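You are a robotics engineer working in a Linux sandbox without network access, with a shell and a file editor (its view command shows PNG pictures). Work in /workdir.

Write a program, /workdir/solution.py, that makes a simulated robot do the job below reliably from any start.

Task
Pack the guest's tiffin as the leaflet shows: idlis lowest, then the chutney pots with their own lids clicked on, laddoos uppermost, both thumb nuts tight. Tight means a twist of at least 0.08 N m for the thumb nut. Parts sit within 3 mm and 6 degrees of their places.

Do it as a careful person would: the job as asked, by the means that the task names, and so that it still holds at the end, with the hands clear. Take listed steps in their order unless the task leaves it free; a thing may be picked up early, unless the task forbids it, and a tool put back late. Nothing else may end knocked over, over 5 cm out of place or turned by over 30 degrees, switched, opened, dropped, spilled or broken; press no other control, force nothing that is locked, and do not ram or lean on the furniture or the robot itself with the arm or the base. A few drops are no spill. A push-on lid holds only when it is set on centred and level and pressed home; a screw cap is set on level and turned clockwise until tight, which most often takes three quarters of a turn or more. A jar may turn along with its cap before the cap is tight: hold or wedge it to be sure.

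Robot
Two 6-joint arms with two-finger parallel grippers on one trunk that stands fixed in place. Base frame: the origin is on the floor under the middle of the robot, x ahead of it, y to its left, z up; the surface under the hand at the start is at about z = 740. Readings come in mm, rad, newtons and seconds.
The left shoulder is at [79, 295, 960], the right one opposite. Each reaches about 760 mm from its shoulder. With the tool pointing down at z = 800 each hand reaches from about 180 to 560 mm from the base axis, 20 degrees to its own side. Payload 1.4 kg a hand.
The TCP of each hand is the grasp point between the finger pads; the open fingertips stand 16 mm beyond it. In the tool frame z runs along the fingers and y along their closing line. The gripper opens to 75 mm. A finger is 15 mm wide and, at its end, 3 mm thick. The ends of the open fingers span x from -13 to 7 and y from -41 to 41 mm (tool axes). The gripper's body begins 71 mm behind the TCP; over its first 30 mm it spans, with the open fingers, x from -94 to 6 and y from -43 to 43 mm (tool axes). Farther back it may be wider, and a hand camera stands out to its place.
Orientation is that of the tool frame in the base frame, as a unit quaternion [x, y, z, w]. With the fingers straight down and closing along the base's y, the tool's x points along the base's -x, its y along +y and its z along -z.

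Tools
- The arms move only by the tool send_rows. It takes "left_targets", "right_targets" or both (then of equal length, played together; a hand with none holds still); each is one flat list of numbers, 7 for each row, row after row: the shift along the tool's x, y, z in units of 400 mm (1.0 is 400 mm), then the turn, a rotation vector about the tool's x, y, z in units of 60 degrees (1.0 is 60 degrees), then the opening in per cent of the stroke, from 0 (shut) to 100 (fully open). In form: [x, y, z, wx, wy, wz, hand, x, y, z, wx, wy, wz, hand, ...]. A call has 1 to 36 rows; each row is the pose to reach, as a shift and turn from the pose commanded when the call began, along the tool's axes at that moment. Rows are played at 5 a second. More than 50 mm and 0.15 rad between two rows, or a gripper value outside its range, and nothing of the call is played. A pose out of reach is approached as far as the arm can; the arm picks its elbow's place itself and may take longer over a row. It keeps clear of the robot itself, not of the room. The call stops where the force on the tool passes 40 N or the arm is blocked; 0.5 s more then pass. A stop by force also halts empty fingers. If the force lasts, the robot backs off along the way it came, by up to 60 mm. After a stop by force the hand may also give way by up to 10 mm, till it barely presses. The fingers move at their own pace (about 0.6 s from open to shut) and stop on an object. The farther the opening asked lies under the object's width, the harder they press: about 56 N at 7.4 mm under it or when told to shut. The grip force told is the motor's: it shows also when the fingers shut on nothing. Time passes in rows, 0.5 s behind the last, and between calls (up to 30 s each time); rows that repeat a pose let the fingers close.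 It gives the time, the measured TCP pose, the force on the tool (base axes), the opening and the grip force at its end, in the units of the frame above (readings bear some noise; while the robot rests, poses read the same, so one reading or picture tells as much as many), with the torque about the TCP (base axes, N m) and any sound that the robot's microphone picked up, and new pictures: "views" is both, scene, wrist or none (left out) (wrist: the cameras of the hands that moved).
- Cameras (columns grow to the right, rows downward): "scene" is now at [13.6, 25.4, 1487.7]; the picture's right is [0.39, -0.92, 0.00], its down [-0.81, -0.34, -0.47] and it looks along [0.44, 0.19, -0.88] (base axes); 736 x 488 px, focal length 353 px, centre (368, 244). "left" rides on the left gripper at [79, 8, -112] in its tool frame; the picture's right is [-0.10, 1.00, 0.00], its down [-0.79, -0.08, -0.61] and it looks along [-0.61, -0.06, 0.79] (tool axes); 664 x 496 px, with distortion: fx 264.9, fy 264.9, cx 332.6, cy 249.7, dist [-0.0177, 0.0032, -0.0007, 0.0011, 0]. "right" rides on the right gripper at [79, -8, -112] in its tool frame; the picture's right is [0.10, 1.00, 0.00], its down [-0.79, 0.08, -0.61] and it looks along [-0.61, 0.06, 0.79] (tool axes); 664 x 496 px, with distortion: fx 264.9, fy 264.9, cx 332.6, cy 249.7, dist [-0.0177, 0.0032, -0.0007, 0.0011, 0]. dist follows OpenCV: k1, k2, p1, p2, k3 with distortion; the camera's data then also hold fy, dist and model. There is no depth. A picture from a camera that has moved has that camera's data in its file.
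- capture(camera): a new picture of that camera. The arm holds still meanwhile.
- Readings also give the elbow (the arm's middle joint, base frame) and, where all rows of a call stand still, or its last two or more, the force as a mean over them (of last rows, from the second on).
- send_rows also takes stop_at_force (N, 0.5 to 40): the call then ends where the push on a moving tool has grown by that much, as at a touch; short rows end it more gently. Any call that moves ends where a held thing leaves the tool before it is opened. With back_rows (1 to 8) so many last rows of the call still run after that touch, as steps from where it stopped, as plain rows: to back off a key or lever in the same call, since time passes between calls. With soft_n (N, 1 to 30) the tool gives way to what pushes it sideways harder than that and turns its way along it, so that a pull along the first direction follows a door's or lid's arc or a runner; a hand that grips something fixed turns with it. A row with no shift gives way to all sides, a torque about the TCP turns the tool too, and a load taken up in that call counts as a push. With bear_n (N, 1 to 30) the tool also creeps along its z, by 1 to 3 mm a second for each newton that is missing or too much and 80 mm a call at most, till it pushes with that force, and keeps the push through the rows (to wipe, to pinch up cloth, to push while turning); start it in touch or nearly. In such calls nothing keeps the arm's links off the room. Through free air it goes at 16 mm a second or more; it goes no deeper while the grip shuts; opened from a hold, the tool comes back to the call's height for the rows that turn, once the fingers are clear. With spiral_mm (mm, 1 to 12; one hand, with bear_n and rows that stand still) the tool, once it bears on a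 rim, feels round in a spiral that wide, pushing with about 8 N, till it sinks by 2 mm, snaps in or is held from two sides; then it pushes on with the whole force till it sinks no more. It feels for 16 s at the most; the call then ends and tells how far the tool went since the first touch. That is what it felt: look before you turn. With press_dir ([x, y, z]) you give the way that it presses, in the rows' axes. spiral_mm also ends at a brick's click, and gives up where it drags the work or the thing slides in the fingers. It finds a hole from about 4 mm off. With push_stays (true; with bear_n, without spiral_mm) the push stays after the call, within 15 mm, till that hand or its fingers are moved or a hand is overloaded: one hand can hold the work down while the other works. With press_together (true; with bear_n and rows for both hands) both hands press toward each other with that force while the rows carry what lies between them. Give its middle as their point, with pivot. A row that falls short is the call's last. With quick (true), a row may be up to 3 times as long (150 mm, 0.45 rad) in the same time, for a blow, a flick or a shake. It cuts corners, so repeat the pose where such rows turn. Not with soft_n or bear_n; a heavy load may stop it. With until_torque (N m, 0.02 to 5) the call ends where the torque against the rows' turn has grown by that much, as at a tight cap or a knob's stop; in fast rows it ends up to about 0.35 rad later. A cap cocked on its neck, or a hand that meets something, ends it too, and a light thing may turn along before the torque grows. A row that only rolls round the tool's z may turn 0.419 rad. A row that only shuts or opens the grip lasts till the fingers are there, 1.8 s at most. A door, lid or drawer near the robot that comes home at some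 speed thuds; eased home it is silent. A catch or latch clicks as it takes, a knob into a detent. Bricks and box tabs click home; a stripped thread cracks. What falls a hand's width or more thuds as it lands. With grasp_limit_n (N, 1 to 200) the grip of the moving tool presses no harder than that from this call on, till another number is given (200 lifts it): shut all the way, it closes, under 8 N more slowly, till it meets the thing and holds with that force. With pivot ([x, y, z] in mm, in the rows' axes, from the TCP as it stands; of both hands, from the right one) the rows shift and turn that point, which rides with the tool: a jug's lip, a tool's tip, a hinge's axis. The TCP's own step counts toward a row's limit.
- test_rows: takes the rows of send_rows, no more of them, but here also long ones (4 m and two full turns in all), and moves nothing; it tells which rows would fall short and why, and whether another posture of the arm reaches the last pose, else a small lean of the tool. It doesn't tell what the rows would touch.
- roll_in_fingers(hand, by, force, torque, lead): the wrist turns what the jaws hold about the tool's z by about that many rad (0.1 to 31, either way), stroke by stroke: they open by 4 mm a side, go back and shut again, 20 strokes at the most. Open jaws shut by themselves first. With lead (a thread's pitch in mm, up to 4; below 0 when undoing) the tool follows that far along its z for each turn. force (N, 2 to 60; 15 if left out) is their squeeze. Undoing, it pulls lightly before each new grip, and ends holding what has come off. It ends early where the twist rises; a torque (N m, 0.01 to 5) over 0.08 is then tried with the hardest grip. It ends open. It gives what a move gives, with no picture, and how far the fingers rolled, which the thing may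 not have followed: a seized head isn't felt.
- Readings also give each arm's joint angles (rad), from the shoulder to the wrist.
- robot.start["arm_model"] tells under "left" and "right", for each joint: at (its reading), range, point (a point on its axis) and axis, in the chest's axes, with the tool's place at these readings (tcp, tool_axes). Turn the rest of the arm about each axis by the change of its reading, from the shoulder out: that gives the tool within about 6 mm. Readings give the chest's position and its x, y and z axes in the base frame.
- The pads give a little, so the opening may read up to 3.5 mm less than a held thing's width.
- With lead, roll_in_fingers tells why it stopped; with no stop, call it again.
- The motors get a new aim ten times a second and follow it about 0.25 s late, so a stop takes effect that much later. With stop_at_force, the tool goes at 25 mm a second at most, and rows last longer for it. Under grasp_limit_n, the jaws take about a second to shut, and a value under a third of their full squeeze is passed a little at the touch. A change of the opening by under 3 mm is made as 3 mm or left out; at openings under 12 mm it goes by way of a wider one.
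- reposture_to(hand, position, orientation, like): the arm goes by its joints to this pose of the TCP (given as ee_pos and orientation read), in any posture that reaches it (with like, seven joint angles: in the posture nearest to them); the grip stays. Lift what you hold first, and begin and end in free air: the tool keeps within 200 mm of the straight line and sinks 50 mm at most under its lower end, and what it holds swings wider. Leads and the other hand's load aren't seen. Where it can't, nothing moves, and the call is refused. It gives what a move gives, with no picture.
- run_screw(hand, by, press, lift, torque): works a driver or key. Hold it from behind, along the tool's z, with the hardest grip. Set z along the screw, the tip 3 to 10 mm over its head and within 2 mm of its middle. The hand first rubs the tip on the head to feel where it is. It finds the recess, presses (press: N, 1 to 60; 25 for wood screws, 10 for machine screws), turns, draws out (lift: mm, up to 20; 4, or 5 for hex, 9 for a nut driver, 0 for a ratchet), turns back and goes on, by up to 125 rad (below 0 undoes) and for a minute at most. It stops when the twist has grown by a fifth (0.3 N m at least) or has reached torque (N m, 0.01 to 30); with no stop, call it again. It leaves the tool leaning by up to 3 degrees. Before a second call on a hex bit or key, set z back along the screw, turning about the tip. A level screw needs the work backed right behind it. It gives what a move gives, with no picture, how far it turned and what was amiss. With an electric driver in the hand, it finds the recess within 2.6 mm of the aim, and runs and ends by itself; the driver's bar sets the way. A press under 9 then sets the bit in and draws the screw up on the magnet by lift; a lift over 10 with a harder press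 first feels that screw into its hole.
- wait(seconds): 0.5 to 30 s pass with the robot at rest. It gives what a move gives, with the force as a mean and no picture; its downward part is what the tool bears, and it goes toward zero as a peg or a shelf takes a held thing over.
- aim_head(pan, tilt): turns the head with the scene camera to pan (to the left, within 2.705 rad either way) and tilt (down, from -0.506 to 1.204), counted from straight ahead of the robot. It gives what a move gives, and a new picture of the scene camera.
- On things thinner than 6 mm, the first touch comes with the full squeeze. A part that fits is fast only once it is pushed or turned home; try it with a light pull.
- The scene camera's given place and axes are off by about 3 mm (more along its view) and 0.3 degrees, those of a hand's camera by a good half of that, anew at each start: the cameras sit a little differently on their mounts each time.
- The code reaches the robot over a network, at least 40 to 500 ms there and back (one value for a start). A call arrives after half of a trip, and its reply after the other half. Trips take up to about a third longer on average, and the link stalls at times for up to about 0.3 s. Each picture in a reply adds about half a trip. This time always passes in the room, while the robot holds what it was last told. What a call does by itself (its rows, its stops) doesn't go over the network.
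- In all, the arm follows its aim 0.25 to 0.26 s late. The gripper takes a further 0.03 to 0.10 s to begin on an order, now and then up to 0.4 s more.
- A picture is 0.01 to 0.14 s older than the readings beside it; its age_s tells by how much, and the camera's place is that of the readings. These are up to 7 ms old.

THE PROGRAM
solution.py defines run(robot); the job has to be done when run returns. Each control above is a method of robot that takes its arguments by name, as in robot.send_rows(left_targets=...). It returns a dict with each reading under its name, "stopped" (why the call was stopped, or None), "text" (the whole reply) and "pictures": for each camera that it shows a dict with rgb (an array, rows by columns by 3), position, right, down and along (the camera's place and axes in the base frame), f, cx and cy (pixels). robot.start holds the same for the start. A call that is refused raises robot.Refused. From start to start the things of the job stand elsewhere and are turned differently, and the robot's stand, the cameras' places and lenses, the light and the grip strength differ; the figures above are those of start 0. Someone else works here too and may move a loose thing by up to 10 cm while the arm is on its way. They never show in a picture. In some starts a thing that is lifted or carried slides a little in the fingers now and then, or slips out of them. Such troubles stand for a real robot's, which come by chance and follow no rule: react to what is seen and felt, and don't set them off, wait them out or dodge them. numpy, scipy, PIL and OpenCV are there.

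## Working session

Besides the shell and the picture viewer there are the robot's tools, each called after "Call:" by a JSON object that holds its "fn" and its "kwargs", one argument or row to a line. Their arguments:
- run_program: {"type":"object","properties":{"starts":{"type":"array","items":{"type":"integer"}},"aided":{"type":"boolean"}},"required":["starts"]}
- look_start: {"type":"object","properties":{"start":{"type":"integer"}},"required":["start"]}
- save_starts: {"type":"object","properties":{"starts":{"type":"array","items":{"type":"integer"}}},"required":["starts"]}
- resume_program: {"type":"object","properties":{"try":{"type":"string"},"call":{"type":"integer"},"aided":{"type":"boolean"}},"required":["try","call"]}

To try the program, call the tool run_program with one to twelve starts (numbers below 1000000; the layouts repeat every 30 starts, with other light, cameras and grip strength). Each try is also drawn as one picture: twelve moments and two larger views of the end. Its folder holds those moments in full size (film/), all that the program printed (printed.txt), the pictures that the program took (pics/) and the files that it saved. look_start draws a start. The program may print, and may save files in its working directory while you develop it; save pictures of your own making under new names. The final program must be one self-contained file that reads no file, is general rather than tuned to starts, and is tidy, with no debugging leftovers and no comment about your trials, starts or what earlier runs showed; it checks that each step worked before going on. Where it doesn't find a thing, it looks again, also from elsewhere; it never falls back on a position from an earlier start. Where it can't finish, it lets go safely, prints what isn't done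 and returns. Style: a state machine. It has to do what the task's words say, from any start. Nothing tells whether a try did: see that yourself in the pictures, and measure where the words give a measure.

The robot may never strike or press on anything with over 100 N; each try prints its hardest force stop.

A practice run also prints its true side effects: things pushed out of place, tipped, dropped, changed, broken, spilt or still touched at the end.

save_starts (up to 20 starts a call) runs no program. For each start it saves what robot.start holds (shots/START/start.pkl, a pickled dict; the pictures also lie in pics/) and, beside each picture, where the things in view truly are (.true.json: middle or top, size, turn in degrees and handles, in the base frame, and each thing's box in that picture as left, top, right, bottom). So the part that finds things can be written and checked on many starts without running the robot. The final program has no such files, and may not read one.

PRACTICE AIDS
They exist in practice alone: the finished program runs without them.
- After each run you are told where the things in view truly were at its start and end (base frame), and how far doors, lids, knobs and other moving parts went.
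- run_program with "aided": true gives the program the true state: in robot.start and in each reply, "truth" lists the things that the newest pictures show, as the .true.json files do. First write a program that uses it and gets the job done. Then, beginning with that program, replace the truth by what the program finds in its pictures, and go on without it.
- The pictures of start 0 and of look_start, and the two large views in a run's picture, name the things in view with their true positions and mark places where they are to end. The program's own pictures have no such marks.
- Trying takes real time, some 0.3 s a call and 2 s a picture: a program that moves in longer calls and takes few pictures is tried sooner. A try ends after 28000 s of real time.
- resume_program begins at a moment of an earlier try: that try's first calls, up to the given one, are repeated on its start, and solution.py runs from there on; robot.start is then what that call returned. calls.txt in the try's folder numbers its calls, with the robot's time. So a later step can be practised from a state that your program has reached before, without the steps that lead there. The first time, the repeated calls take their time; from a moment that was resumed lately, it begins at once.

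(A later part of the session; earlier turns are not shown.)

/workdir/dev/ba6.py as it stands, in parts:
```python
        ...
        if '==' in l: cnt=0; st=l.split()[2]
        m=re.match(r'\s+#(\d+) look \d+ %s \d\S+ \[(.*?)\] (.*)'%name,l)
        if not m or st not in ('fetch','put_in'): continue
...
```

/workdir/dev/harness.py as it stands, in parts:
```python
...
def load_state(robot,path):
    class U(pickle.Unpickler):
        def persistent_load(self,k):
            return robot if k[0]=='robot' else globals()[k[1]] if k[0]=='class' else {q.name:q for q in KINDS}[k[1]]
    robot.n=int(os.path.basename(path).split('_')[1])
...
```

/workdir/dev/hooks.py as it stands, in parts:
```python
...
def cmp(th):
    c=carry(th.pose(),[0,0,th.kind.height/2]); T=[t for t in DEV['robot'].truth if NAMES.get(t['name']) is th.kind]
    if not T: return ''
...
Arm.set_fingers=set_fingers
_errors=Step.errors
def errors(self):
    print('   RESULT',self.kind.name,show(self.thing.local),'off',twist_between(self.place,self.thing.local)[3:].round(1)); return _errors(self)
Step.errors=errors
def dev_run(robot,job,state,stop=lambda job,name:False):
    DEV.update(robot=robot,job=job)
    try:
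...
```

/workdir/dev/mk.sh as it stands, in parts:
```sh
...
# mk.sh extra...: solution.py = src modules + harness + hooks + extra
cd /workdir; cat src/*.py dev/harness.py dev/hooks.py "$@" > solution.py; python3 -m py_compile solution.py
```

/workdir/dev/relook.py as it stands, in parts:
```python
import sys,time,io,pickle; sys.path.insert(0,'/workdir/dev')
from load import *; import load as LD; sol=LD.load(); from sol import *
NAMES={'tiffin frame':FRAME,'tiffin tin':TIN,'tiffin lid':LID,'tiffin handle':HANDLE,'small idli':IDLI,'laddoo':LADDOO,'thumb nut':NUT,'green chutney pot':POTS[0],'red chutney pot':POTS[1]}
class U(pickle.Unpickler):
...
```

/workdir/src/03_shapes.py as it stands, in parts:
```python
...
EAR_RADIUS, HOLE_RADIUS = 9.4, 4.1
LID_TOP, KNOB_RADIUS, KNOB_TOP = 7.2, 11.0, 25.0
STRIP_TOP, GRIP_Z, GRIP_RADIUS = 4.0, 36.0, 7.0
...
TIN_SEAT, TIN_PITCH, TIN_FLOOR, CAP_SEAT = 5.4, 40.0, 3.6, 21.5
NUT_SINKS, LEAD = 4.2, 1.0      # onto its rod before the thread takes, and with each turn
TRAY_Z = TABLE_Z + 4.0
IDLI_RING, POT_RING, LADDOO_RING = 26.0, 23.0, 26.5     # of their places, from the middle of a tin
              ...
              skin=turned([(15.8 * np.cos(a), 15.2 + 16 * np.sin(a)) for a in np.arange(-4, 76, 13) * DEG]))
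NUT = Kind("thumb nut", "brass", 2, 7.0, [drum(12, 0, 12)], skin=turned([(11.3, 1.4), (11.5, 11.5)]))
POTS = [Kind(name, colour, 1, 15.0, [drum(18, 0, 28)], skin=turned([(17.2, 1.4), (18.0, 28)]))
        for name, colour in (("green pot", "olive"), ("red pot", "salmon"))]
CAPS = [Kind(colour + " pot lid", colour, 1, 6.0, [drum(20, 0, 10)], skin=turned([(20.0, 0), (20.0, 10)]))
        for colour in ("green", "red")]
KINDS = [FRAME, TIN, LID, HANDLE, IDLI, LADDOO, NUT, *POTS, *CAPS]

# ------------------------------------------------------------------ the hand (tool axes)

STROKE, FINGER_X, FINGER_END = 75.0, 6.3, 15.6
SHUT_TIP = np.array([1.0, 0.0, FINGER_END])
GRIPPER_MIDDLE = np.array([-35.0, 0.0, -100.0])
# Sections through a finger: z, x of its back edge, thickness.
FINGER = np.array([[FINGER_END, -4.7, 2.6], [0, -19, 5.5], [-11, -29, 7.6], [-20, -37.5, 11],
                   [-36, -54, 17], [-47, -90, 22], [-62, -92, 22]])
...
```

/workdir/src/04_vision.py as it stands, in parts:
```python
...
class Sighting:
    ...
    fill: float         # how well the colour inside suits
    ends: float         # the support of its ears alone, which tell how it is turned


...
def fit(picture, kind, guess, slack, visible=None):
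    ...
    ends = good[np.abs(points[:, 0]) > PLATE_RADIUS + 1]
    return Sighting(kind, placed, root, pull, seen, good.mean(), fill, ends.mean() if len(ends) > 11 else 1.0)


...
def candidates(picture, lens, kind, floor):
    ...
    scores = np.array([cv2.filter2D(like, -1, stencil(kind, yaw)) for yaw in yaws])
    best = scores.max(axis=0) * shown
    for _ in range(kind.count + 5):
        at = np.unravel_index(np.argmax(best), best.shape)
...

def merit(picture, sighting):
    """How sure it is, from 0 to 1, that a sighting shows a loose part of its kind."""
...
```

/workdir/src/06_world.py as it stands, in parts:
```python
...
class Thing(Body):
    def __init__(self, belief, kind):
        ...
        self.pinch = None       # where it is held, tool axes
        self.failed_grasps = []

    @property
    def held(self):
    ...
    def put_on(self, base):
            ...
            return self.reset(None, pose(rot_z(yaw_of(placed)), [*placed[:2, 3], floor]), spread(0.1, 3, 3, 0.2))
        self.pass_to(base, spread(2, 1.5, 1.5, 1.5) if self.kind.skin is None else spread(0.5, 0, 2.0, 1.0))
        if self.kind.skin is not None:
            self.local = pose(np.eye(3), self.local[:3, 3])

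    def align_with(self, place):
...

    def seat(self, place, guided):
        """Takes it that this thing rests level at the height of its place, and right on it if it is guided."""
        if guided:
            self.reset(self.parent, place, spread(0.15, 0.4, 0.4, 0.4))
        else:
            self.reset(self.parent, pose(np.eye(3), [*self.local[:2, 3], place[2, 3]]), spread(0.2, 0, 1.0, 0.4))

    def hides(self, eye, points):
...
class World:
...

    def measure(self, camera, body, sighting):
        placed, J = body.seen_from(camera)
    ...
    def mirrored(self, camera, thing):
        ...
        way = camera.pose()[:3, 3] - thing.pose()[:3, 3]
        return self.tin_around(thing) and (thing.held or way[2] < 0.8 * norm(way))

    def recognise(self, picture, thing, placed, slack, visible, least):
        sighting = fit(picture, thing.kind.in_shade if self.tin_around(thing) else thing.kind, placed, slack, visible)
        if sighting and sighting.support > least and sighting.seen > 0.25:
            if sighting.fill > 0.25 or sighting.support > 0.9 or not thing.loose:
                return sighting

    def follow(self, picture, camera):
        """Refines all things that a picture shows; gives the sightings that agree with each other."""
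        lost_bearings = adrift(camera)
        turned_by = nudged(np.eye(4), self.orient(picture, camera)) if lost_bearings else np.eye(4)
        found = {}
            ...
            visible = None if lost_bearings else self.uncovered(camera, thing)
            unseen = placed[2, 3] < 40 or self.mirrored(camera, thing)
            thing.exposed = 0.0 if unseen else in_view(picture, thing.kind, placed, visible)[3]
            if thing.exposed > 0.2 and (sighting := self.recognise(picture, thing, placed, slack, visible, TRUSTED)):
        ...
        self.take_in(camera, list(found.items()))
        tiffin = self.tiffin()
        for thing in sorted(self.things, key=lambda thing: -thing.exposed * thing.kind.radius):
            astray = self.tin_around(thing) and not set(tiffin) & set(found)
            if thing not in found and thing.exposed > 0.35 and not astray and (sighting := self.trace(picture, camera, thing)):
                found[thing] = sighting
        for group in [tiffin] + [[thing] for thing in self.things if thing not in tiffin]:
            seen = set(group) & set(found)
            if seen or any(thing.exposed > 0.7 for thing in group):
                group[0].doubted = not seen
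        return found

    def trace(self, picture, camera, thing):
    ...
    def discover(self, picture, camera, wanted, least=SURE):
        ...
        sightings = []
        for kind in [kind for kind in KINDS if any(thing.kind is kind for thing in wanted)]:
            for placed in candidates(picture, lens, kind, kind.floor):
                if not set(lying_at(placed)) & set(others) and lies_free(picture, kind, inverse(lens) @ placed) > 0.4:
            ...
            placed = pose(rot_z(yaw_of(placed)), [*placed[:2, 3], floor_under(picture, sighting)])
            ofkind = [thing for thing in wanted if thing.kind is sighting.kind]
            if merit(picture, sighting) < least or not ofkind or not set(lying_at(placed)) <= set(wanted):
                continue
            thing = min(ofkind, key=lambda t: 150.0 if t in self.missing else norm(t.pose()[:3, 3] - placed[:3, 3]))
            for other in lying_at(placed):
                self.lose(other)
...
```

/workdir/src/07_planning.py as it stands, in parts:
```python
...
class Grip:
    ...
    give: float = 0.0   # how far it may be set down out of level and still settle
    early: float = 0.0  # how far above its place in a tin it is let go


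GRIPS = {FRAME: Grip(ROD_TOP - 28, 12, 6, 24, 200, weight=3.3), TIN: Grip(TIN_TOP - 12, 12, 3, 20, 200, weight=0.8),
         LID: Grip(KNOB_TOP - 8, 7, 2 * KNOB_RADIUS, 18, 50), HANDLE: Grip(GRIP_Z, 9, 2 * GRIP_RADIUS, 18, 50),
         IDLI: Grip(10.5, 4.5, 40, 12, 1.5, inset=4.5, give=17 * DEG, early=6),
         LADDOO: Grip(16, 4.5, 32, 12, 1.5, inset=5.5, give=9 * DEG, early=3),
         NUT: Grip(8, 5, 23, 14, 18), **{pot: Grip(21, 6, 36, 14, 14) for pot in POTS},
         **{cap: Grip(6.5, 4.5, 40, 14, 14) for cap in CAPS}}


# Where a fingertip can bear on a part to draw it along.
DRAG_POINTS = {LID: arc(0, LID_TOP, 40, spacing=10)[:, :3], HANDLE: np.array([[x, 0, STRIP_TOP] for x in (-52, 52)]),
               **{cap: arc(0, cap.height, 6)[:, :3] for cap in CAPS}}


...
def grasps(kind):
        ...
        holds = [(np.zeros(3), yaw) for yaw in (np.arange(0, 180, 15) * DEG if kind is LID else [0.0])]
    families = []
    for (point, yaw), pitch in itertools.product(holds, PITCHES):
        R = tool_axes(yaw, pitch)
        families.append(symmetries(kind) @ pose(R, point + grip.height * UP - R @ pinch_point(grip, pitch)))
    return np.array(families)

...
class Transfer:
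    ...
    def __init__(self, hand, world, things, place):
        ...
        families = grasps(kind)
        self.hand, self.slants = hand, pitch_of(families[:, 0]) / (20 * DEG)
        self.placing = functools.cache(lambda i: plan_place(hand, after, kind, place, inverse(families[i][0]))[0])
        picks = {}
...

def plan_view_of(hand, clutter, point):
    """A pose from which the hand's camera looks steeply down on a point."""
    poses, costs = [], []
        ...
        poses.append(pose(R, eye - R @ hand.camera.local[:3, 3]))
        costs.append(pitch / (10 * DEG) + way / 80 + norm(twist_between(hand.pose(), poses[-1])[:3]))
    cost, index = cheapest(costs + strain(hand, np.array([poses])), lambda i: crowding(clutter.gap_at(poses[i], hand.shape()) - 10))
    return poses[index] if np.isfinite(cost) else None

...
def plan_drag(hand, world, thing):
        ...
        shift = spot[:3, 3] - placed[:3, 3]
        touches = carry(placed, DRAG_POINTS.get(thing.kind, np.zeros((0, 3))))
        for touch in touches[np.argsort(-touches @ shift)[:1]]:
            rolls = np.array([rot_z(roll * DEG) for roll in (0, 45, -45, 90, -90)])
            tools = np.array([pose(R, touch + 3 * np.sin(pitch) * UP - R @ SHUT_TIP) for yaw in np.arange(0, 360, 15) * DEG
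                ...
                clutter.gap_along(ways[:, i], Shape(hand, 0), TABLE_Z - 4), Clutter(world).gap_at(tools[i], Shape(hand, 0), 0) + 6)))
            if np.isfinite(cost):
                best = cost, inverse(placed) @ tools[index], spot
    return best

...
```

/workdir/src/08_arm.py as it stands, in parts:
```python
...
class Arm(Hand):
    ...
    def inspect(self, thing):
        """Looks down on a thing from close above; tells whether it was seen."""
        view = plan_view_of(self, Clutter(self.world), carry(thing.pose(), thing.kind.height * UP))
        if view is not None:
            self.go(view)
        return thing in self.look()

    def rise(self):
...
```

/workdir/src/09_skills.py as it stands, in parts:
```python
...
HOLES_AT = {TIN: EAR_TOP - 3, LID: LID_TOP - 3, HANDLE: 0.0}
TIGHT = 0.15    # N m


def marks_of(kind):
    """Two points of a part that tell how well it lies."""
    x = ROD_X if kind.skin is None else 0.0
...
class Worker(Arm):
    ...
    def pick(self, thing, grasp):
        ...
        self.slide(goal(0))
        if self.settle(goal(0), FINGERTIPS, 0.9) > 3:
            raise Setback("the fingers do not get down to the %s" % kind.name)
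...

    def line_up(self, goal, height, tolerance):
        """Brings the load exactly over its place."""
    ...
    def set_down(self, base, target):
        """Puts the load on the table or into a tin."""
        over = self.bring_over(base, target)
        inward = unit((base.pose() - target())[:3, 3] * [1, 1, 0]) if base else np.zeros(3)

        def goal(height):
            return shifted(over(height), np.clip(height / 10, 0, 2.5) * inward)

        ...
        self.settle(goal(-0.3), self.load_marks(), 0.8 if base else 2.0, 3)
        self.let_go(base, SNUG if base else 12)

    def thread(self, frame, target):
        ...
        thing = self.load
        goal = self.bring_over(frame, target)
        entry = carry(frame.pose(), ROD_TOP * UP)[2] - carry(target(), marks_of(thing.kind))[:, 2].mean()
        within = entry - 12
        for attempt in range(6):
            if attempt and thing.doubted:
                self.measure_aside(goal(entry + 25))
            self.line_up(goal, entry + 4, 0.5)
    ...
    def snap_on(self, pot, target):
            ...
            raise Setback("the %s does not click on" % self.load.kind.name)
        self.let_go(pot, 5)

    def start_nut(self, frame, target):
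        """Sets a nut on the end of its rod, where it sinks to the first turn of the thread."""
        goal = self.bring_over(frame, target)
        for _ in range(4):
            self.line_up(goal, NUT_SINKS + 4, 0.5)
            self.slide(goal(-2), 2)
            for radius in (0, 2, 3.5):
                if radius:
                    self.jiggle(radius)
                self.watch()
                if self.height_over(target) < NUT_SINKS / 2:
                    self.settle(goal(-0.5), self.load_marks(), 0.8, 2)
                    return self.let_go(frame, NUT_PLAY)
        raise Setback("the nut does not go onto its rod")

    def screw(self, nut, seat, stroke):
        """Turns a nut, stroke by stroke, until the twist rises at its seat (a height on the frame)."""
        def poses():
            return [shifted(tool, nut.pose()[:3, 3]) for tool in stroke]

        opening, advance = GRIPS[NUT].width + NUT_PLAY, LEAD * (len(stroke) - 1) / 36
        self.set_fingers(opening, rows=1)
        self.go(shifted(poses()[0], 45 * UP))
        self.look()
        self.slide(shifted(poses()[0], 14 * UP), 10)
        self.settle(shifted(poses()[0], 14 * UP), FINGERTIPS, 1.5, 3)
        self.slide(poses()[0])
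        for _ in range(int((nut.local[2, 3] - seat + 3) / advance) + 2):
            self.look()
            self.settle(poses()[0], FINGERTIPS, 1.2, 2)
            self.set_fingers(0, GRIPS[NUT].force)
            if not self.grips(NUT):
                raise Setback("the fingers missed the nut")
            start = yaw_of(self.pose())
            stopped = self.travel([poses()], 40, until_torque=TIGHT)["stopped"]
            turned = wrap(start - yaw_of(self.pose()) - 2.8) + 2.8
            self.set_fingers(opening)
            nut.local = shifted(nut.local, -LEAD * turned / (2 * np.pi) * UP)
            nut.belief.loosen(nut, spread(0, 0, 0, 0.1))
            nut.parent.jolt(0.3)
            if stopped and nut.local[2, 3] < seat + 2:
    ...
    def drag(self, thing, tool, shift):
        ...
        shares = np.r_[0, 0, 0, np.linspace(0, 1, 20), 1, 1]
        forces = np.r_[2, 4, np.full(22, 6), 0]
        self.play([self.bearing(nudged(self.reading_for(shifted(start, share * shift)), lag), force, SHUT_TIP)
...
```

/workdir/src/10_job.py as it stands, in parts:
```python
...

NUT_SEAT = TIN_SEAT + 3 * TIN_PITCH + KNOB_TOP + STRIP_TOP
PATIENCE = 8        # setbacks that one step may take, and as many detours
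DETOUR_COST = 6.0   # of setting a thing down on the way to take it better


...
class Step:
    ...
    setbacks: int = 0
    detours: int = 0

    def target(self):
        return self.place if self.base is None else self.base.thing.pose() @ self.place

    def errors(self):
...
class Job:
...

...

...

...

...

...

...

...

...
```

```bash
cd /workdir && export OMP_NUM_THREADS=1; cat > dev/land.py <<'E'
# for each round part put into a tin: errors along the radius (and toward the camera) in the tin's axes
import sys,glob,re,os; sys.path.insert(0,'/workdir/dev')
from relook import *
np.set_printoptions(precision=1,suppress=True,linewidth=170,sign=' ')
def rel(w,r,th):
    tins=[t for t in w.tiffin() if t.kind is TIN]; tin=tins[-1]; e=(th.pose()-tin.pose())[:2,3]
    tt=[t for t in r['truth'] if t['name']=='tiffin tin' and norm(carry(tin.pose(),[0,0,23])-t['centre'])<10]
    T=[t for t in r['truth'] if NAMES.get(t['name']) is th.kind and norm(carry(th.pose(),[0,0,th.kind.height/2])-t['centre'])<12]
    c=carry(th.pose(),[0,0,th.kind.height/2])[:2]-tin.pose()[:2,3]
    return (c,np.array(T[0]['centre'][:2])-tt[0]['centre'][:2]) if T and tt else None
for d in sys.argv[1:]:
    R=Run(d); txt=open(f'runs/{d}/out.txt').read()
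    for m in re.finditer(r'== put_in step \d+ (idli|laddoo|green pot|red pot)\n((?:[^=]*\n)*?)#\d+ == check.*\n((?:  .*\n)*)',txt):
        held=[int(x) for x in re.findall(r'#(\d+) look',m[2])]; chk=[int(x) for x in re.findall(r'#(\d+) look',m[3])]
        w,cam,p,r=R.get(held[-1]); w.follow(p,cam); th=[t for t in w.things if t.held][0]; a=rel(w,r,th); k=w.things.index(th); eye=unit((cam.pose()-th.pose())[:2,3]); tl=tilt_of(th.pose())/DEG
        w,cam,p,r=R.get(chk[-1]); th=w.things[k]
        th.seat(pose(np.eye(3),[0,0,TIN_FLOOR]),False); th.jolt(0.7); f=w.follow(p,cam); b=rel(w,r,th)
        if not a or not b: continue
        u=unit(b[1]); B=np.array([u,[-u[1],u[0]]])
        print(d[-2:],m[1][:5],'tilt %2.0f eye'%tl,B@eye,'held est',B@a[0],'true',B@a[1],'| landed est',B@b[0],'true',B@b[1],'err',B@(b[0]-b[1]),'%.2f'%f[th].support if th in f else 'unseen')
E
python3 dev/land.py 026_start31 026_start33 026_start53 026_start56 026_start59 026_start40 | sort -k2,2
```

```text
33 green tilt  0 eye [ 1.   0.1] held est [22.7 -0.2] true [ 22.   0.] | landed est [ 21.    0.5] true [ 21.   0.] err [ 0.   0.5] 1.00
59 green tilt  0 eye [ 1.   0.1] held est [21.7 -0.7] true [21. -1.] | landed est [ 22.3   0.2] true [ 23.   0.] err [-0.7  0.2] 1.00
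31 idli tilt  0 eye [ 1.   0.3] held est [25.3 -0.9] true [ 25.3   0.3] | landed est [26.9 -0.5] true [ 26.2   0. ] err [ 0.7 -0.5] 0.85
31 idli tilt  0 eye [ 1.  -0.1] held est [ 24.9   0.4] true [ 25.7   0.7] | landed est [ 27.9   0.8] true [26.9 -0. ] err [ 1.   0.8] 0.69
31 idli tilt  0 eye [ 1.  -0.3] held est [ 26.    0.2] true [ 26.9   0.7] | landed est [ 28.7   0.5] true [ 27.6   0. ] err [ 1.1  0.5] unseen
40 idli tilt  4 eye [ 0.9  0.4] held est [24.3 -1.4] true [23.7 -1.2] | landed est [26.  -0.8] true [ 25.6   0. ] err [ 0.4 -0.8] 0.71
40 idli tilt  4 eye [ 0.9  0.4] held est [24.5 -0.3] true [ 24.7   1. ] | landed est [26.5 -0.5] true [ 26.4   0. ] err [ 0.1 -0.5] 0.65
40 idli tilt  4 eye [ 1.   0.3] held est [23.7 -4.3] true [24.7 -4. ] | landed est [27.8 -0.9] true [27.8 -0. ] err [ 0.  -0.9] 0.79
53 idli tilt  0 eye [ 1.  -0.3] held est [ 27.9   1.2] true [ 28.3   0.5] | landed est [ 27.5   0.5] true [ 27.5   0. ] err [ 0.   0.5] 0.71
53 idli tilt  4 eye [ 1.   0.1] held est [24.8 -0.2] true [ 26.   0.] | landed est [27.9 -0.3] true [ 28.   0.] err [-0.1 -0.3] 0.75
53 idli tilt  8 eye [ 0.9  0.5] held est [23.3 -0.3] true [ 24.2   0.2] | landed est [28.3 -0.1] true [28.7 -0. ] err [-0.4 -0.1] 0.81
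56 idli tilt  0 eye [ 0.9  0.3] held est [24.5 -0.3] true [ 26.1   0.5] | landed est [27.5 -1.1] true [26.9 -0. ] err [ 0.6 -1.1] 0.73
56 idli tilt  0 eye [ 0.9 -0.3] held est [ 24.8   1.1] true [ 26.4   1.2] | landed est [ 28.4   0.4] true [28.3 -0. ] err [ 0.1  0.4] 0.73
56 idli tilt 12 eye [ 1.   0.1] held est [23.4 -0.6] true [25.  -0.9] | landed est [27.9 -0.2] true [ 28.   0.] err [-0.2 -0.2] 0.77
31 laddo tilt  0 eye [-1.   0.1] held est [ 26.   0.] true [28.2 -0.9] | landed est [ 27.8   0.1] true [28.7 -0. ] err [-0.9  0.1] 0.83
31 laddo tilt  0 eye [-1.  0.] held est [ 26.3   1.6] true [ 27.3   0.9] | landed est [ 26.9   0.5] true [ 26.8   0. ] err [ 0.1  0.5] 0.90
31 laddo tilt  4 eye [ 0.9  0.3] held est [26.6 -0.2] true [ 27.8   0. ] | landed est [27.  -0.2] true [ 27.8   0. ] err [-0.8 -0.2] 0.88
31 laddo tilt  4 eye [ 1.   0.3] held est [25.9 -0.6] true [ 25.6   0. ] | landed est [ 25.9   0.1] true [ 25.6   0. ] err [ 0.4  0.1] 0.77
53 laddo tilt  0 eye [ 0.9  0.5] held est [ 25.9   1.2] true [ 26.1   1.4] | landed est [ 27.1   0.3] true [ 27.6   0. ] err [-0.5  0.3] 0.85
53 laddo tilt  0 eye [ 1.   0.3] held est [25.6 -1.4] true [26.1 -2. ] | landed est [ 27.5   0.3] true [ 28.3   0. ] err [-0.9  0.3] 0.79
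53 laddo tilt  0 eye [-1. -0.] held est [25.8 -1.2] true [26.9 -0.7] | landed est [26.9 -0. ] true [26.2 -0. ] err [ 0.7 -0. ] 0.88
53 laddo tilt  4 eye [ 1.   0.3] held est [25.2 -0.7] true [26.2 -0.7] | landed est [ 26.5   0.3] true [26.9 -0. ] err [-0.4  0.3] 0.81
56 laddo tilt  0 eye [ 0.9  0.4] held est [ 25.6   0.3] true [26.2 -0. ] | landed est [ 25.6   0.1] true [ 27.6   0. ] err [-2.   0.1] 0.88
56 laddo tilt  0 eye [ 0.9  0.5] held est [ 25.3   1.9] true [ 26.1   1.4] | landed est [ 26.4   0.7] true [26.2 -0. ] err [ 0.2  0.7] 0.75
56 laddo tilt  0 eye [-1.  -0.1] held est [24.9 -0.1] true [ 24.8   0. ] | landed est [25.5 -0.1] true [ 24.8   0. ] err [ 0.7 -0.1] 0.94
56 laddo tilt  4 eye [ 1.   0.2] held est [25.2 -2.5] true [24.7 -2.1] | landed est [24.9 -0.7] true [ 25.5   0. ] err [-0.6 -0.7] 0.77
33 red p tilt  0 eye [-1.  -0.1] held est [ 21.9   0.6] true [ 23.    0.9] | landed est [25.4 -0.3] true [25. -0.] err [ 0.3 -0.3] 1.00
59 red p tilt  0 eye [-1.  -0.1] held est [ 23.3   1.7] true [ 23.9   2. ] | landed est [24.2 -0.2] true [24.1 -0. ] err [ 0.1 -0.2] 1.00
```

```bash
cd /workdir && export OMP_NUM_THREADS=1; cp -r src /tmp/src_026; python3 - <<'E'
import sys; sys.path.insert(0,'dev')
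from sub import sub
sub('src/03_shapes.py',
('LID_TOP, KNOB_RADIUS, KNOB_TOP = 7.2,','LID_TOP, KNOB_RADIUS, KNOB_TOP = 9.1,'),
('''NUT = Kind("thumb nut", "brass", 2, 7.0, [drum(12, 0, 12)], skin=turned([(11.3, 1.4), (11.5, 11.5)]))
''','''NUT = Kind("thumb nut", "brass", 2, 7.0, [drum(12, 0, 12)],
           skin=turned([(11.3, 0.3), (11.7, 1.4), (11.7, 10.6), (11.2, 11.7)]))
'''),
('''KINDS = [FRAME, TIN, LID, HANDLE, IDLI, LADDOO, NUT, *POTS, *CAPS]
''','''KINDS = [FRAME, TIN, LID, HANDLE, IDLI, LADDOO, NUT, *POTS, *CAPS]
CLOSED = {pot: Kind("closed " + pot.name, cap.colour, 1, CAP_SEAT + cap.face,
                    [drum(cap.radius, CAP_SEAT, CAP_SEAT + cap.height), *pot.drums], skin=cap.skin + CAP_SEAT * UP)
          for pot, cap in zip(POTS, CAPS)}
# From as near as in the hand, a tin's rim shows best by its inner edge.
HELD_TIN = replace(TIN, outline=both_ends(arc(0, 46.3, 49.2, 0, np.pi, 4.0, inward=True),
                                          arc(64.4, EAR_TOP, 9.6, -110 * DEG, 110 * DEG),
                                          arc(64.4, EAR_TOP, 4.25, inward=True)))
'''))
sub('src/04_vision.py',
('''    ends: float         # the support of its ears alone, which tell how it is turned
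''','''    ends: float         # the support of its ears alone, which tell how it is turned; 0.5 if none show
'''),
('len(ends) > 11 else 1.0)','len(ends) > 11 else 0.5)'),
('''    best = scores.max(axis=0) * shown
''','''    best = scores.max(axis=0) * shown * (norm(PLAN - lens[:2, 3]) < 1.8 * (lens[2, 3] - floor)) * (PLAN[..., 0] > 160)
'''),
('''def merit(picture, sighting):''','''def hinted(picture, kind, placed):
    """Whether a round part's colour is where it should be, even if its edges are too faint to tell."""
    uv = contour(picture, kind, placed)[1]
    uv = 0.7 * uv + 0.3 * uv.mean(axis=0)
    return np.sum(picture.shows(uv) * (likeness(sample(picture.colours, uv), kind.colour) - 0.5)) > 0


def merit(picture, sighting):'''))
sub('src/06_world.py',
('''        self.failed_grasps = []
''','''        self.failed_grasps = []
        self.turns = 0.0        # of a nut on its thread
'''),
('''        self.pass_to(base, spread(2, 1.5, 1.5, 1.5) if self.kind.skin is None else spread(0.5, 0, 2.0, 1.0))
        if self.kind.skin is not None:
            self.local = pose(np.eye(3), self.local[:3, 3])
''','''        if base.kind is TIN:
            x, y, _ = carry(inverse(base.pose()), placed[:3, 3])
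            return self.reset(base, pose(np.eye(3), [x, y, TIN_FLOOR]), spread(0.2, 0, 2.0, 0.4))
        self.pass_to(base, spread(2, 1.5, 1.5, 1.5) if self.kind.skin is None else spread(0.5, 0, 2.0, 1.0))
        if self.kind.skin is not None:
            self.local = pose(np.eye(3), self.local[:3, 3])
'''),
('''    def seat(self, place, guided):
        """Takes it that this thing rests level at the height of its place, and right on it if it is guided."""
        if guided:
            self.reset(self.parent, place, spread(0.15, 0.4, 0.4, 0.4))
        else:
            self.reset(self.parent, pose(np.eye(3), [*self.local[:2, 3], place[2, 3]]), spread(0.2, 0, 1.0, 0.4))
''','''    def seat(self, place):
        """Takes it that the rods hold this thing right at its place."""
        self.reset(self.parent, place, spread(0.15, 0.4, 0.4, 0.4))
'''),
('''    def measure(self, camera, body, sighting):''','''    def join(self, pot, cap):
        """From now on a pot and its lid are one thing."""
        self.things.remove(cap)
        pot.kind, pot.local = CLOSED[pot.kind], shifted(pot.local, cap.local[:3, 3] * [1, 1, 0])
        pot.put_on(pot.parent)

    def measure(self, camera, body, sighting):'''),
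('''        return self.tin_around(thing) and (thing.held or way[2] < 0.8 * norm(way))

    def recognise(self, picture, thing, placed, slack, visible, least):
        sighting = fit(picture, thing.kind.in_shade if self.tin_around(thing) else thing.kind, placed, slack, visible)
        if sighting and sighting.support > least and sighting.seen > 0.25:
''','''        return self.tin_around(thing) and (thing.held or way[2] < 0.8 * norm(way))

    def glancing(self, camera, thing):
        """Whether a thing is seen at too flat an angle for its distance to be sure of it."""
        way = camera.pose()[:3, 3] - carry(thing.pose(), thing.kind.face * UP)
        return not thing.held and unit(way)[2] < min(norm(way) / 700, 0.5)

    def recognise(self, picture, thing, placed, slack, visible, least):
        looks = thing.kind.in_shade if self.tin_around(thing) else thing.kind
        sighting = fit(picture, HELD_TIN if thing.held and looks is TIN else looks, placed, slack, visible)
        if sighting and sighting.support > least and sighting.seen > 0.25 and sighting.ends > 0.42:
'''),
('''            unseen = placed[2, 3] < 40 or self.mirrored(camera, thing)
''','''            edge_on = thing.kind.skin is None and self.glancing(camera, thing)
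            unseen = placed[2, 3] < 40 or edge_on or self.mirrored(camera, thing)
'''),
('''        tiffin = self.tiffin()
        for thing in sorted(self.things, key=lambda thing: -thing.exposed * thing.kind.radius):
            astray = self.tin_around(thing) and not set(tiffin) & set(found)
            if thing not in found and thing.exposed > 0.35 and not astray and (sighting := self.trace(picture, camera, thing)):
                found[thing] = sighting
        for group in [tiffin] + [[thing] for thing in self.things if thing not in tiffin]:
            seen = set(group) & set(found)
            if seen or any(thing.exposed > 0.7 for thing in group):
                group[0].doubted = not seen
        return found
''','''        self.account_for_rest(picture, camera, found)
        return found

    def account_for_rest(self, picture, camera, found):
        """Adds what is found a little off its place, and doubts what should have shown and does not."""
        tiffin = self.tiffin()
        for thing in sorted(set(self.things) - set(found), key=lambda thing: -thing.exposed * thing.kind.radius):
            ends = [found[part].ends for part in tiffin if part in found]
            pinned = (thing in tiffin or thing.kind is NUT and thing.parent in tiffin) and max(ends, default=0) > 0.75
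            if thing.exposed < 0.35 or pinned or (self.tin_around(thing) and not ends):
                continue
            if self.glancing(camera, thing):
                thing.exposed = 0.0
            elif sighting := self.trace(picture, camera, thing):
                found[thing] = sighting
            elif thing.kind.skin is not None and hinted(picture, thing.kind, thing.seen_from(camera)[0]):
                thing.exposed = 0.0
        for group in [tiffin] + [[thing] for thing in self.things if thing not in tiffin]:
            seen = set(group) & set(found)
            if seen or any(thing.exposed > 0.7 for thing in group):
                group[0].doubted = not seen
'''),
('''        for kind in [kind for kind in KINDS if any(thing.kind is kind for thing in wanted)]:
''','''        for kind in dict.fromkeys(thing.kind for thing in wanted):
'''),
('''            ofkind = [thing for thing in wanted if thing.kind is sighting.kind]
            if merit(picture, sighting) < least or not ofkind or not set(lying_at(placed)) <= set(wanted):
                continue
            thing = min(ofkind, key=lambda t: 150.0 if t in self.missing else norm(t.pose()[:3, 3] - placed[:3, 3]))
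''','''            ways = {thing: 150.0 if thing in self.missing else norm(thing.pose()[:3, 3] - placed[:3, 3])
                    for thing in wanted if thing.kind is sighting.kind}
            thing = min(ways, key=ways.get, default=None)
            if not thing or ways[thing] > 230 or merit(picture, sighting) < least or not set(lying_at(placed)) <= set(wanted):
                continue
'''))
sub('src/07_planning.py',
('''    early: float = 0.0  # how far above its place in a tin it is let go
''','''    early: float = 0.0  # how far above its place in a tin it is let go
    short: float = 0.0  # and how much nearer the tin's middle, as it rolls outward
'''),
('give=17 * DEG, early=6),','give=17 * DEG, early=6, short=1.5),'),
('give=9 * DEG, early=3),','give=9 * DEG, early=3, short=0.5),'),
('''         **{cap: Grip(6.5, 4.5, 40, 14, 14) for cap in CAPS}}


# Where a fingertip can bear on a part to draw it along.
DRAG_POINTS = {LID: arc(0, LID_TOP, 40, spacing=10)[:, :3], HANDLE: np.array([[x, 0, STRIP_TOP] for x in (-52, 52)]),
               **{cap: arc(0, cap.height, 6)[:, :3] for cap in CAPS}}
''','''         **{cap: Grip(6.5, 4.5, 40, 14, 14) for cap in CAPS},
         **{pot: Grip(CAP_SEAT + 6.5, 4.5, 40, 14, 14) for pot in CLOSED.values()}}
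# Rings on which a fingertip can bear on a part to draw it along, the surest first.
DRAG_RINGS = {LID: [arc(0, LID_TOP, radius, spacing=8)[:, :3] for radius in (27, 40)],
              HANDLE: [np.array([[x, 0, STRIP_TOP] for x in (-52, 52)])],
              **{cap: [arc(0, cap.height, 1)[:, :3]] for cap in CAPS}}
'''),
('''    families = []
    for (point, yaw), pitch in itertools.product(holds, PITCHES):
        R = tool_axes(yaw, pitch)
        families.append(symmetries(kind) @ pose(R, point + grip.height * UP - R @ pinch_point(grip, pitch)))
''','''    families = []
    for (point, yaw), pitch, roll in itertools.product(holds, PITCHES, (0, 20, -20, 35, -35) if kind is HANDLE else [0]):
        R = rot([roll * DEG, 0, 0]) @ tool_axes(yaw, pitch)
        families.append(symmetries(kind) @ pose(R, point + grip.height * UP - R @ pinch_point(grip, pitch_of(R))))
'''),
('''        self.hand, self.slants = hand, pitch_of(families[:, 0]) / (20 * DEG)
''','''        self.hand, self.slants = hand, pitch_of(families[:, 0]) / (20 * DEG) + 18 * np.abs(families[:, 0, 2, 1])
'''),
('''def plan_view_of(hand, clutter, point):
    """A pose from which the hand's camera looks steeply down on a point."""''','''def plan_view_of(hand, clutter, point, tried):
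    """A pose from which the hand's camera looks steeply down on a point, unlike those already tried."""'''),
('''        costs.append(pitch / (10 * DEG) + way / 80 + norm(twist_between(hand.pose(), poses[-1])[:3]))
''','''        costs.append(pitch / (10 * DEG) + way / 80 + norm(twist_between(hand.pose(), poses[-1])[:3])
                     + sum(5.0 for view in tried if view[:3, 1] @ R[:, 1] > 0.6))
'''),
('''        touches = carry(placed, DRAG_POINTS.get(thing.kind, np.zeros((0, 3))))
        for touch in touches[np.argsort(-touches @ shift)[:1]]:
''','''        for rank, ring in enumerate(DRAG_RINGS.get(thing.kind, [])):
            touch = max(carry(placed, ring), key=lambda point: point @ shift)
'''),
('''            if np.isfinite(cost):
                best = cost, inverse(placed) @ tools[index], spot
''','''            if cost + 3 * rank < best[0]:
                best = cost + 3 * rank, inverse(placed) @ tools[index], spot
'''))
sub('src/08_arm.py',
('''        """Looks down on a thing from close above; tells whether it was seen."""
        view = plan_view_of(self, Clutter(self.world), carry(thing.pose(), thing.kind.height * UP))
        if view is not None:
            self.go(view)
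        return thing in self.look()
''','''        """Looks down on a thing from close above, if need be from three sides; tells whether it was seen."""
        tried = []
        while len(tried) < 3:
            view = plan_view_of(self, Clutter(self.world), carry(thing.pose(), thing.kind.height * UP), tried)
            if view is not None:
                self.go(view)
            if thing in self.look():
                return True
            tried.append(self.pose())
        return False
'''))
sub('src/09_skills.py',
('''TIGHT = 0.15    # N m
''','''TIGHT = 0.15    # N m
# Where a hole is sought, in turn, if it is not where it seems: along the line of sight, across it, and turned (degrees).
PROBES = ((0, 0, 0), (1.6, 0, 0), (-1.6, 0, 0), (0.8, 1.4, 1), (-0.8, -1.4, -1), (-0.8, 1.4, -1), (0.8, -1.4, 1),
          (3.2, 0, 0), (-3.2, 0, 0))
'''),
('FINGERTIPS, 0.9) > 3:','FINGERTIPS, 1.0 if packed else 1.5) > 3:'),
('''    def line_up(self, goal, height, tolerance):''','''    def probing(self, goal, ahead, across, turn):
        """A goal that is a little off, as seen from the camera."""
        def aim(height):
            tool = goal(height)
            foot = carry(tool, self.load.local[:3, 3])
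            sight = unit((foot - carry(tool, self.camera.local[:3, 3])) * [1, 1, 0])
            R = rot_z(turn * DEG)
            return pose(R, foot - R @ foot + ahead * sight + across * np.cross(UP, sight)) @ tool
        return aim

    def line_up(self, goal, height, tolerance):'''),
('''        over = self.bring_over(base, target)
        inward =''','''        over, grip = self.bring_over(base, target), GRIPS[self.load.kind]
        inward ='''),
('np.clip(height / 10, 0, 2.5) * inward)','np.clip(height / 10, grip.short, 2.5) * inward)'),
('''        self.let_go(base, SNUG if base else 12)
''','''        if base and self.height_over(target) > grip.early + 4:
            raise Setback("something is in the way of the %s" % self.load.kind.name)
        self.let_go(base, SNUG if base else 12)
'''),
('''        goal = self.bring_over(frame, target)
        entry =''','''        over = self.bring_over(frame, target)
        entry ='''),
('''        for attempt in range(6):
            if attempt and thing.doubted:
''','''        for attempt, probe in enumerate(PROBES[:1] + PROBES):
            goal = self.probing(over, *probe)
            if attempt % 3 == 1 and thing.doubted:
'''),
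('''        self.let_go(pot, 5)
''','''        cap = self.load
        self.let_go(pot, 5)
        self.world.join(pot, cap)
'''))
s=open('src/09_skills.py').read()
a,b=s.index('    def start_nut('),s.index('    def drag(')
s=s[:a]+'''    def start_nut(self, frame, target):
        """Sets a nut on the end of its rod, where it sinks to the first turn of the thread."""
        over, self.load.turns = self.bring_over(frame, target), 0.0
        for attempt, probe in enumerate(PROBES):
            goal = self.probing(over, *probe)
            self.line_up(goal, NUT_SINKS + 4, 0.5)
            self.slide(goal(-2), 2)
            for radius in (0, 3):
                if radius:
                    self.jiggle(radius)
                self.watch(0.4)
                if self.height_over(target) < 0.4 * NUT_SINKS + 0.1 * attempt:
                    self.settle(goal(-0.5), self.load_marks(), 0.8, 2)
                    return self.let_go(frame, NUT_PLAY)
        raise Setback("the nut does not go onto its rod")

    def screw(self, nut, stroke):
        """Turns a nut, stroke by stroke, until it is tight; false if it spins without taking on its thread."""
        def poses():
            return [shifted(tool, nut.pose()[:3, 3]) for tool in stroke]

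        self.set_fingers(GRIPS[NUT].width + NUT_PLAY, rows=1)
        self.go(shifted(poses()[0], 45 * UP))
        self.find_tiffin(nut)
        self.slide(shifted(poses()[0], 14 * UP), 10)
        self.settle(shifted(poses()[0], 14 * UP), FINGERTIPS, 1.5, 3)
        self.slide(poses()[0])
        stops = 0
        while nut.turns < NUT_TURNS + 3.5:
            self.look()
            self.settle(poses()[0], FINGERTIPS, 1.2, 2)
            turned, stopped = self.twist(nut, poses())
            stops = stops + 1 if stopped else 0
            if stopped and stops > 1 and nut.turns > NUT_TURNS - 1.5:
                break
            if stops > 4 or (turned < 5 * DEG and not stopped):
                raise Setback("the nut is stuck above its seat")
            self.travel([[self.pose(), *poses()[min(round(turned / (10 * DEG)), len(stroke) - 1)::-1]]], 40)
        self.slide(shifted(self.pose(), 35 * UP))
        return stops > 1

    def twist(self, nut, poses):
        """Makes one stroke; gives its angle, and whether it ended because the twist rose to TIGHT."""
        self.set_fingers(0, 24 if nut.turns < NUT_TURNS + 1 else 45)
        if not self.grips(NUT):
            raise Setback("the fingers missed the nut")
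        start = yaw_of(self.pose())
        stopped = self.travel([poses], 40, until_torque=TIGHT)["stopped"]
        turned = wrap(start - yaw_of(self.pose()) - 2.8) + 2.8
        self.set_fingers(GRIPS[NUT].width + NUT_PLAY)
        nut.turns += turned / (2 * np.pi)
        nut.local = shifted(nut.local, -np.clip(nut.local[2, 3] - NUT_SEAT, 0, LEAD * abs(turned) / (2 * np.pi)) * UP)
        nut.belief.loosen(nut, spread(0, 0, 0, 0.1))
        nut.parent.jolt(0.3)
        return turned, "torque" in (stopped or "")

    def find_tiffin(self, nut):
        """Makes sure that the tiffin still stands where the hand is heading."""
        before, tiffin = nut.pose(), self.world.tiffin()
        if not {nut, *tiffin} & set(self.look()):
            tiffin[0].doubted = True
            raise Setback("the tiffin is not to be seen")
        if norm(nut.pose()[:3, 3] - before[:3, 3]) > 10:
            raise Setback("the tiffin has moved")

'''+s[b:]
s=s.replace("forces = np.r_[2, 4, np.full(22, 6), 0]","forces = np.r_[3, 6, np.full(22, 8), 0]")
open('src/09_skills.py','w').write(s)
sub('src/03_shapes.py',('''NUT_SINKS, LEAD = 4.2, 1.0      # onto its rod before the thread takes, and with each turn
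''','''NUT_SEAT = TIN_SEAT + 3 * TIN_PITCH + KNOB_TOP + STRIP_TOP
NUT_SINKS, LEAD = 4.2, 1.0      # onto its rod before the thread takes, and with each turn
NUT_TURNS = (ROD_TOP - NUT_SINKS - NUT_SEAT) / LEAD
'''))
sub('src/10_job.py',
('NUT_SEAT = TIN_SEAT + 3 * TIN_PITCH + KNOB_TOP + STRIP_TOP\n',''),
('''    detours: int = 0

''','''    detours: int = 0
    retakes: int = 0

    @property
    def inside(self):
        return self.base is not None and self.base.kind is TIN

'''),
('''    def errors(self):
        """How far the part lies beside and above its place, and how far it leans."""
        off = self.thing.local[:3, 3] - self.place[:3, 3]
        return norm(off[:2]), off[2], tilt_of(self.thing.local)
''','''    def astray(self):
        """Whether the part lies off its place, by a measure that grows milder each time it is taken up again."""
        off = self.thing.local[:3, 3] - self.place[:3, 3]
        allowed = (2.4 if self.inside else 2.8) + 0.4 * self.retakes
        return max(norm(off[:2]), abs(off[2])) > allowed or (self.kind.skin is None and tilt_of(self.thing.local) > 3 * DEG)
'''),
('''        self.loose_nuts = [step for step in self.steps if step.kind is NUT]
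''','''        first, second = self.steps[-2:]
        self.loose_nuts = [first, second, first]    # the first is tried once more when both bear
'''),
('''        except (Setback, self.robot.Refused) as setback:
            print("Setback:", setback)
            self.step.setbacks += 1
            return self.recover if self.step.setbacks < PATIENCE + 3 else self.finish
''','''        except Exception as setback:
            print("Setback:", setback)
            step = self.step or self.steps[-1]
            step.setbacks += 1
            return self.recover if step.setbacks < PATIENCE + 3 else self.finish
'''),
('''            thing.failed_grasps.clear()
            raise Setback("neither hand can take''','''            thing.failed_grasps.clear()
            if thing.loose and thing.kind is not FRAME:
                self.world.lose(thing)
            raise Setback("neither hand can take'''),
('''            if self.ready():
                return self.choose
        self.step.setbacks += 2
''','''            if self.ready():
                return self.choose
            for thing in self.world.of_kind(self.step.kind):
                if thing.doubted and thing.loose:
                    self.world.lose(thing)
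        self.step.setbacks += 2
'''),
('''            arm.snap_on(base, step.target)
''','''            arm.snap_on(base, step.target)
            step.done, step.base.done = True, False     # the pot is looked at anew, as pressing may have shifted it
'''),
('''        self.use(arm).screw(step.thing, NUT_SEAT, stroke)
        self.loose_nuts.remove(step)
''','''        if not self.use(arm).screw(step.thing, stroke):
            step.done = False
            raise Setback("the nut does not take on its thread")
        self.loose_nuts.remove(step)
'''),
('''        arm.rise()
        arm.look()
        for tin in''','''        arm.rise()
        arm.look()
        if self.move and self.move.thing.loose and self.move.thing in self.world.things:
            arm.inspect(self.move.thing)
        for tin in'''),
('''            except (Setback, self.robot.Refused) as setback:
                print("Setback:", setback)
        for step''','''            except Exception as setback:
                print("Setback:", setback)
        for step'''),
('for _ in self.loose_nuts:','for _ in set(self.loose_nuts):'))
s=open('src/10_job.py').read()
a,b=s.index('    def check('),s.index('    def tighten(')
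s=s[:a]+'''    def check(self):
        """Looks whether the part rests at its place, and those beside it still at theirs; any other is taken up again."""
        step, arm = self.step, self.arm
        seen = step.thing in arm.look()
        arm.rise()
        mates = [other for other in self.steps if other.done and other.inside and other.base is step.base]
        for mate in mates:
            mate.thing.put_on(mate.base.thing)
        seen |= arm.inspect(step.thing)
        if not seen and step.thing.exposed > 0.5 and step.kind not in (FRAME, HANDLE):
            self.world.lose(step.thing)
            raise Setback("the %s is not where it was put" % step.kind.name)
        if step.kind.skin is None:
            step.thing.align_with(step.place)
        step.done = True
        for other in mates + [step] * (seen and step.base is not None):
            if other.astray():
                print("Setback: the %s does not sit right" % other.kind.name)
                other.done, other.retakes, other.setbacks = False, other.retakes + 1, other.setbacks + 1
        if step.done and step.base is not None and not step.inside:
            step.thing.seat(step.place)
        return self.choose

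'''+s[b:]
open('src/10_job.py','w').write(s)
sub('dev/harness.py',("{q.name:q for q in KINDS}","{q.name:q for q in [*KINDS,*CLOSED.values()]}"))
sub('dev/relook.py',("{q.name:q for q in KINDS}","{q.name:q for q in [*KINDS,*CLOSED.values()]}"))
sub('dev/hooks.py',('''_errors=Step.errors
def errors(self):
    print('   RESULT',self.kind.name,show(self.thing.local),'off',twist_between(self.place,self.thing.local)[3:].round(1)); return _errors(self)
Step.errors=errors
''','''_astray=Step.astray
def astray(self):
    print('   RESULT' if self is DEV.get('step') else '   mate',self.kind.name,show(self.thing.local),'off',twist_between(self.place,self.thing.local)[3:].round(1)); return _astray(self)
Step.astray=astray
_twist=Worker.twist
def twist(self,nut,poses):
    t,s=_twist(self,nut,poses); print('    stroke %.0f %s turns %.2f z %.1f'%(t/DEG,s,nut.turns,nut.local[2,3]-NUT_SEAT)); return t,s
Worker.twist=twist
_probing=Worker.probing
def probing(self,goal,*p):
    if any(p): print('    probe',p)
    return _probing(self,goal,*p)
Worker.probing=probing
_attempt=Job.attempt
def attempt(self,state):
    def traced():
        try: return state()
        except Setback: raise
        except Exception: print('Error',traceback.format_exc()); raise
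    DEV['step']=self.step.base if self.step and self.step.kind in CAPS else self.step
    return _attempt(self,traced)
Job.attempt=attempt
'''),
("T=[t for t in DEV['robot'].truth if NAMES.get(t['name']) is th.kind]","T=[t for t in DEV['robot'].truth if th.kind in (NAMES.get(t['name']),CLOSED.get(NAMES.get(t['name'])))]"))
E
python3 dev/flakes.py; bash dev/mk.sh dev/x6.py; grep -n "self.step" src/10_job.py | wc -l
```

```text
undefined []
unused ['_']
long lines 7 total 2533
23
```

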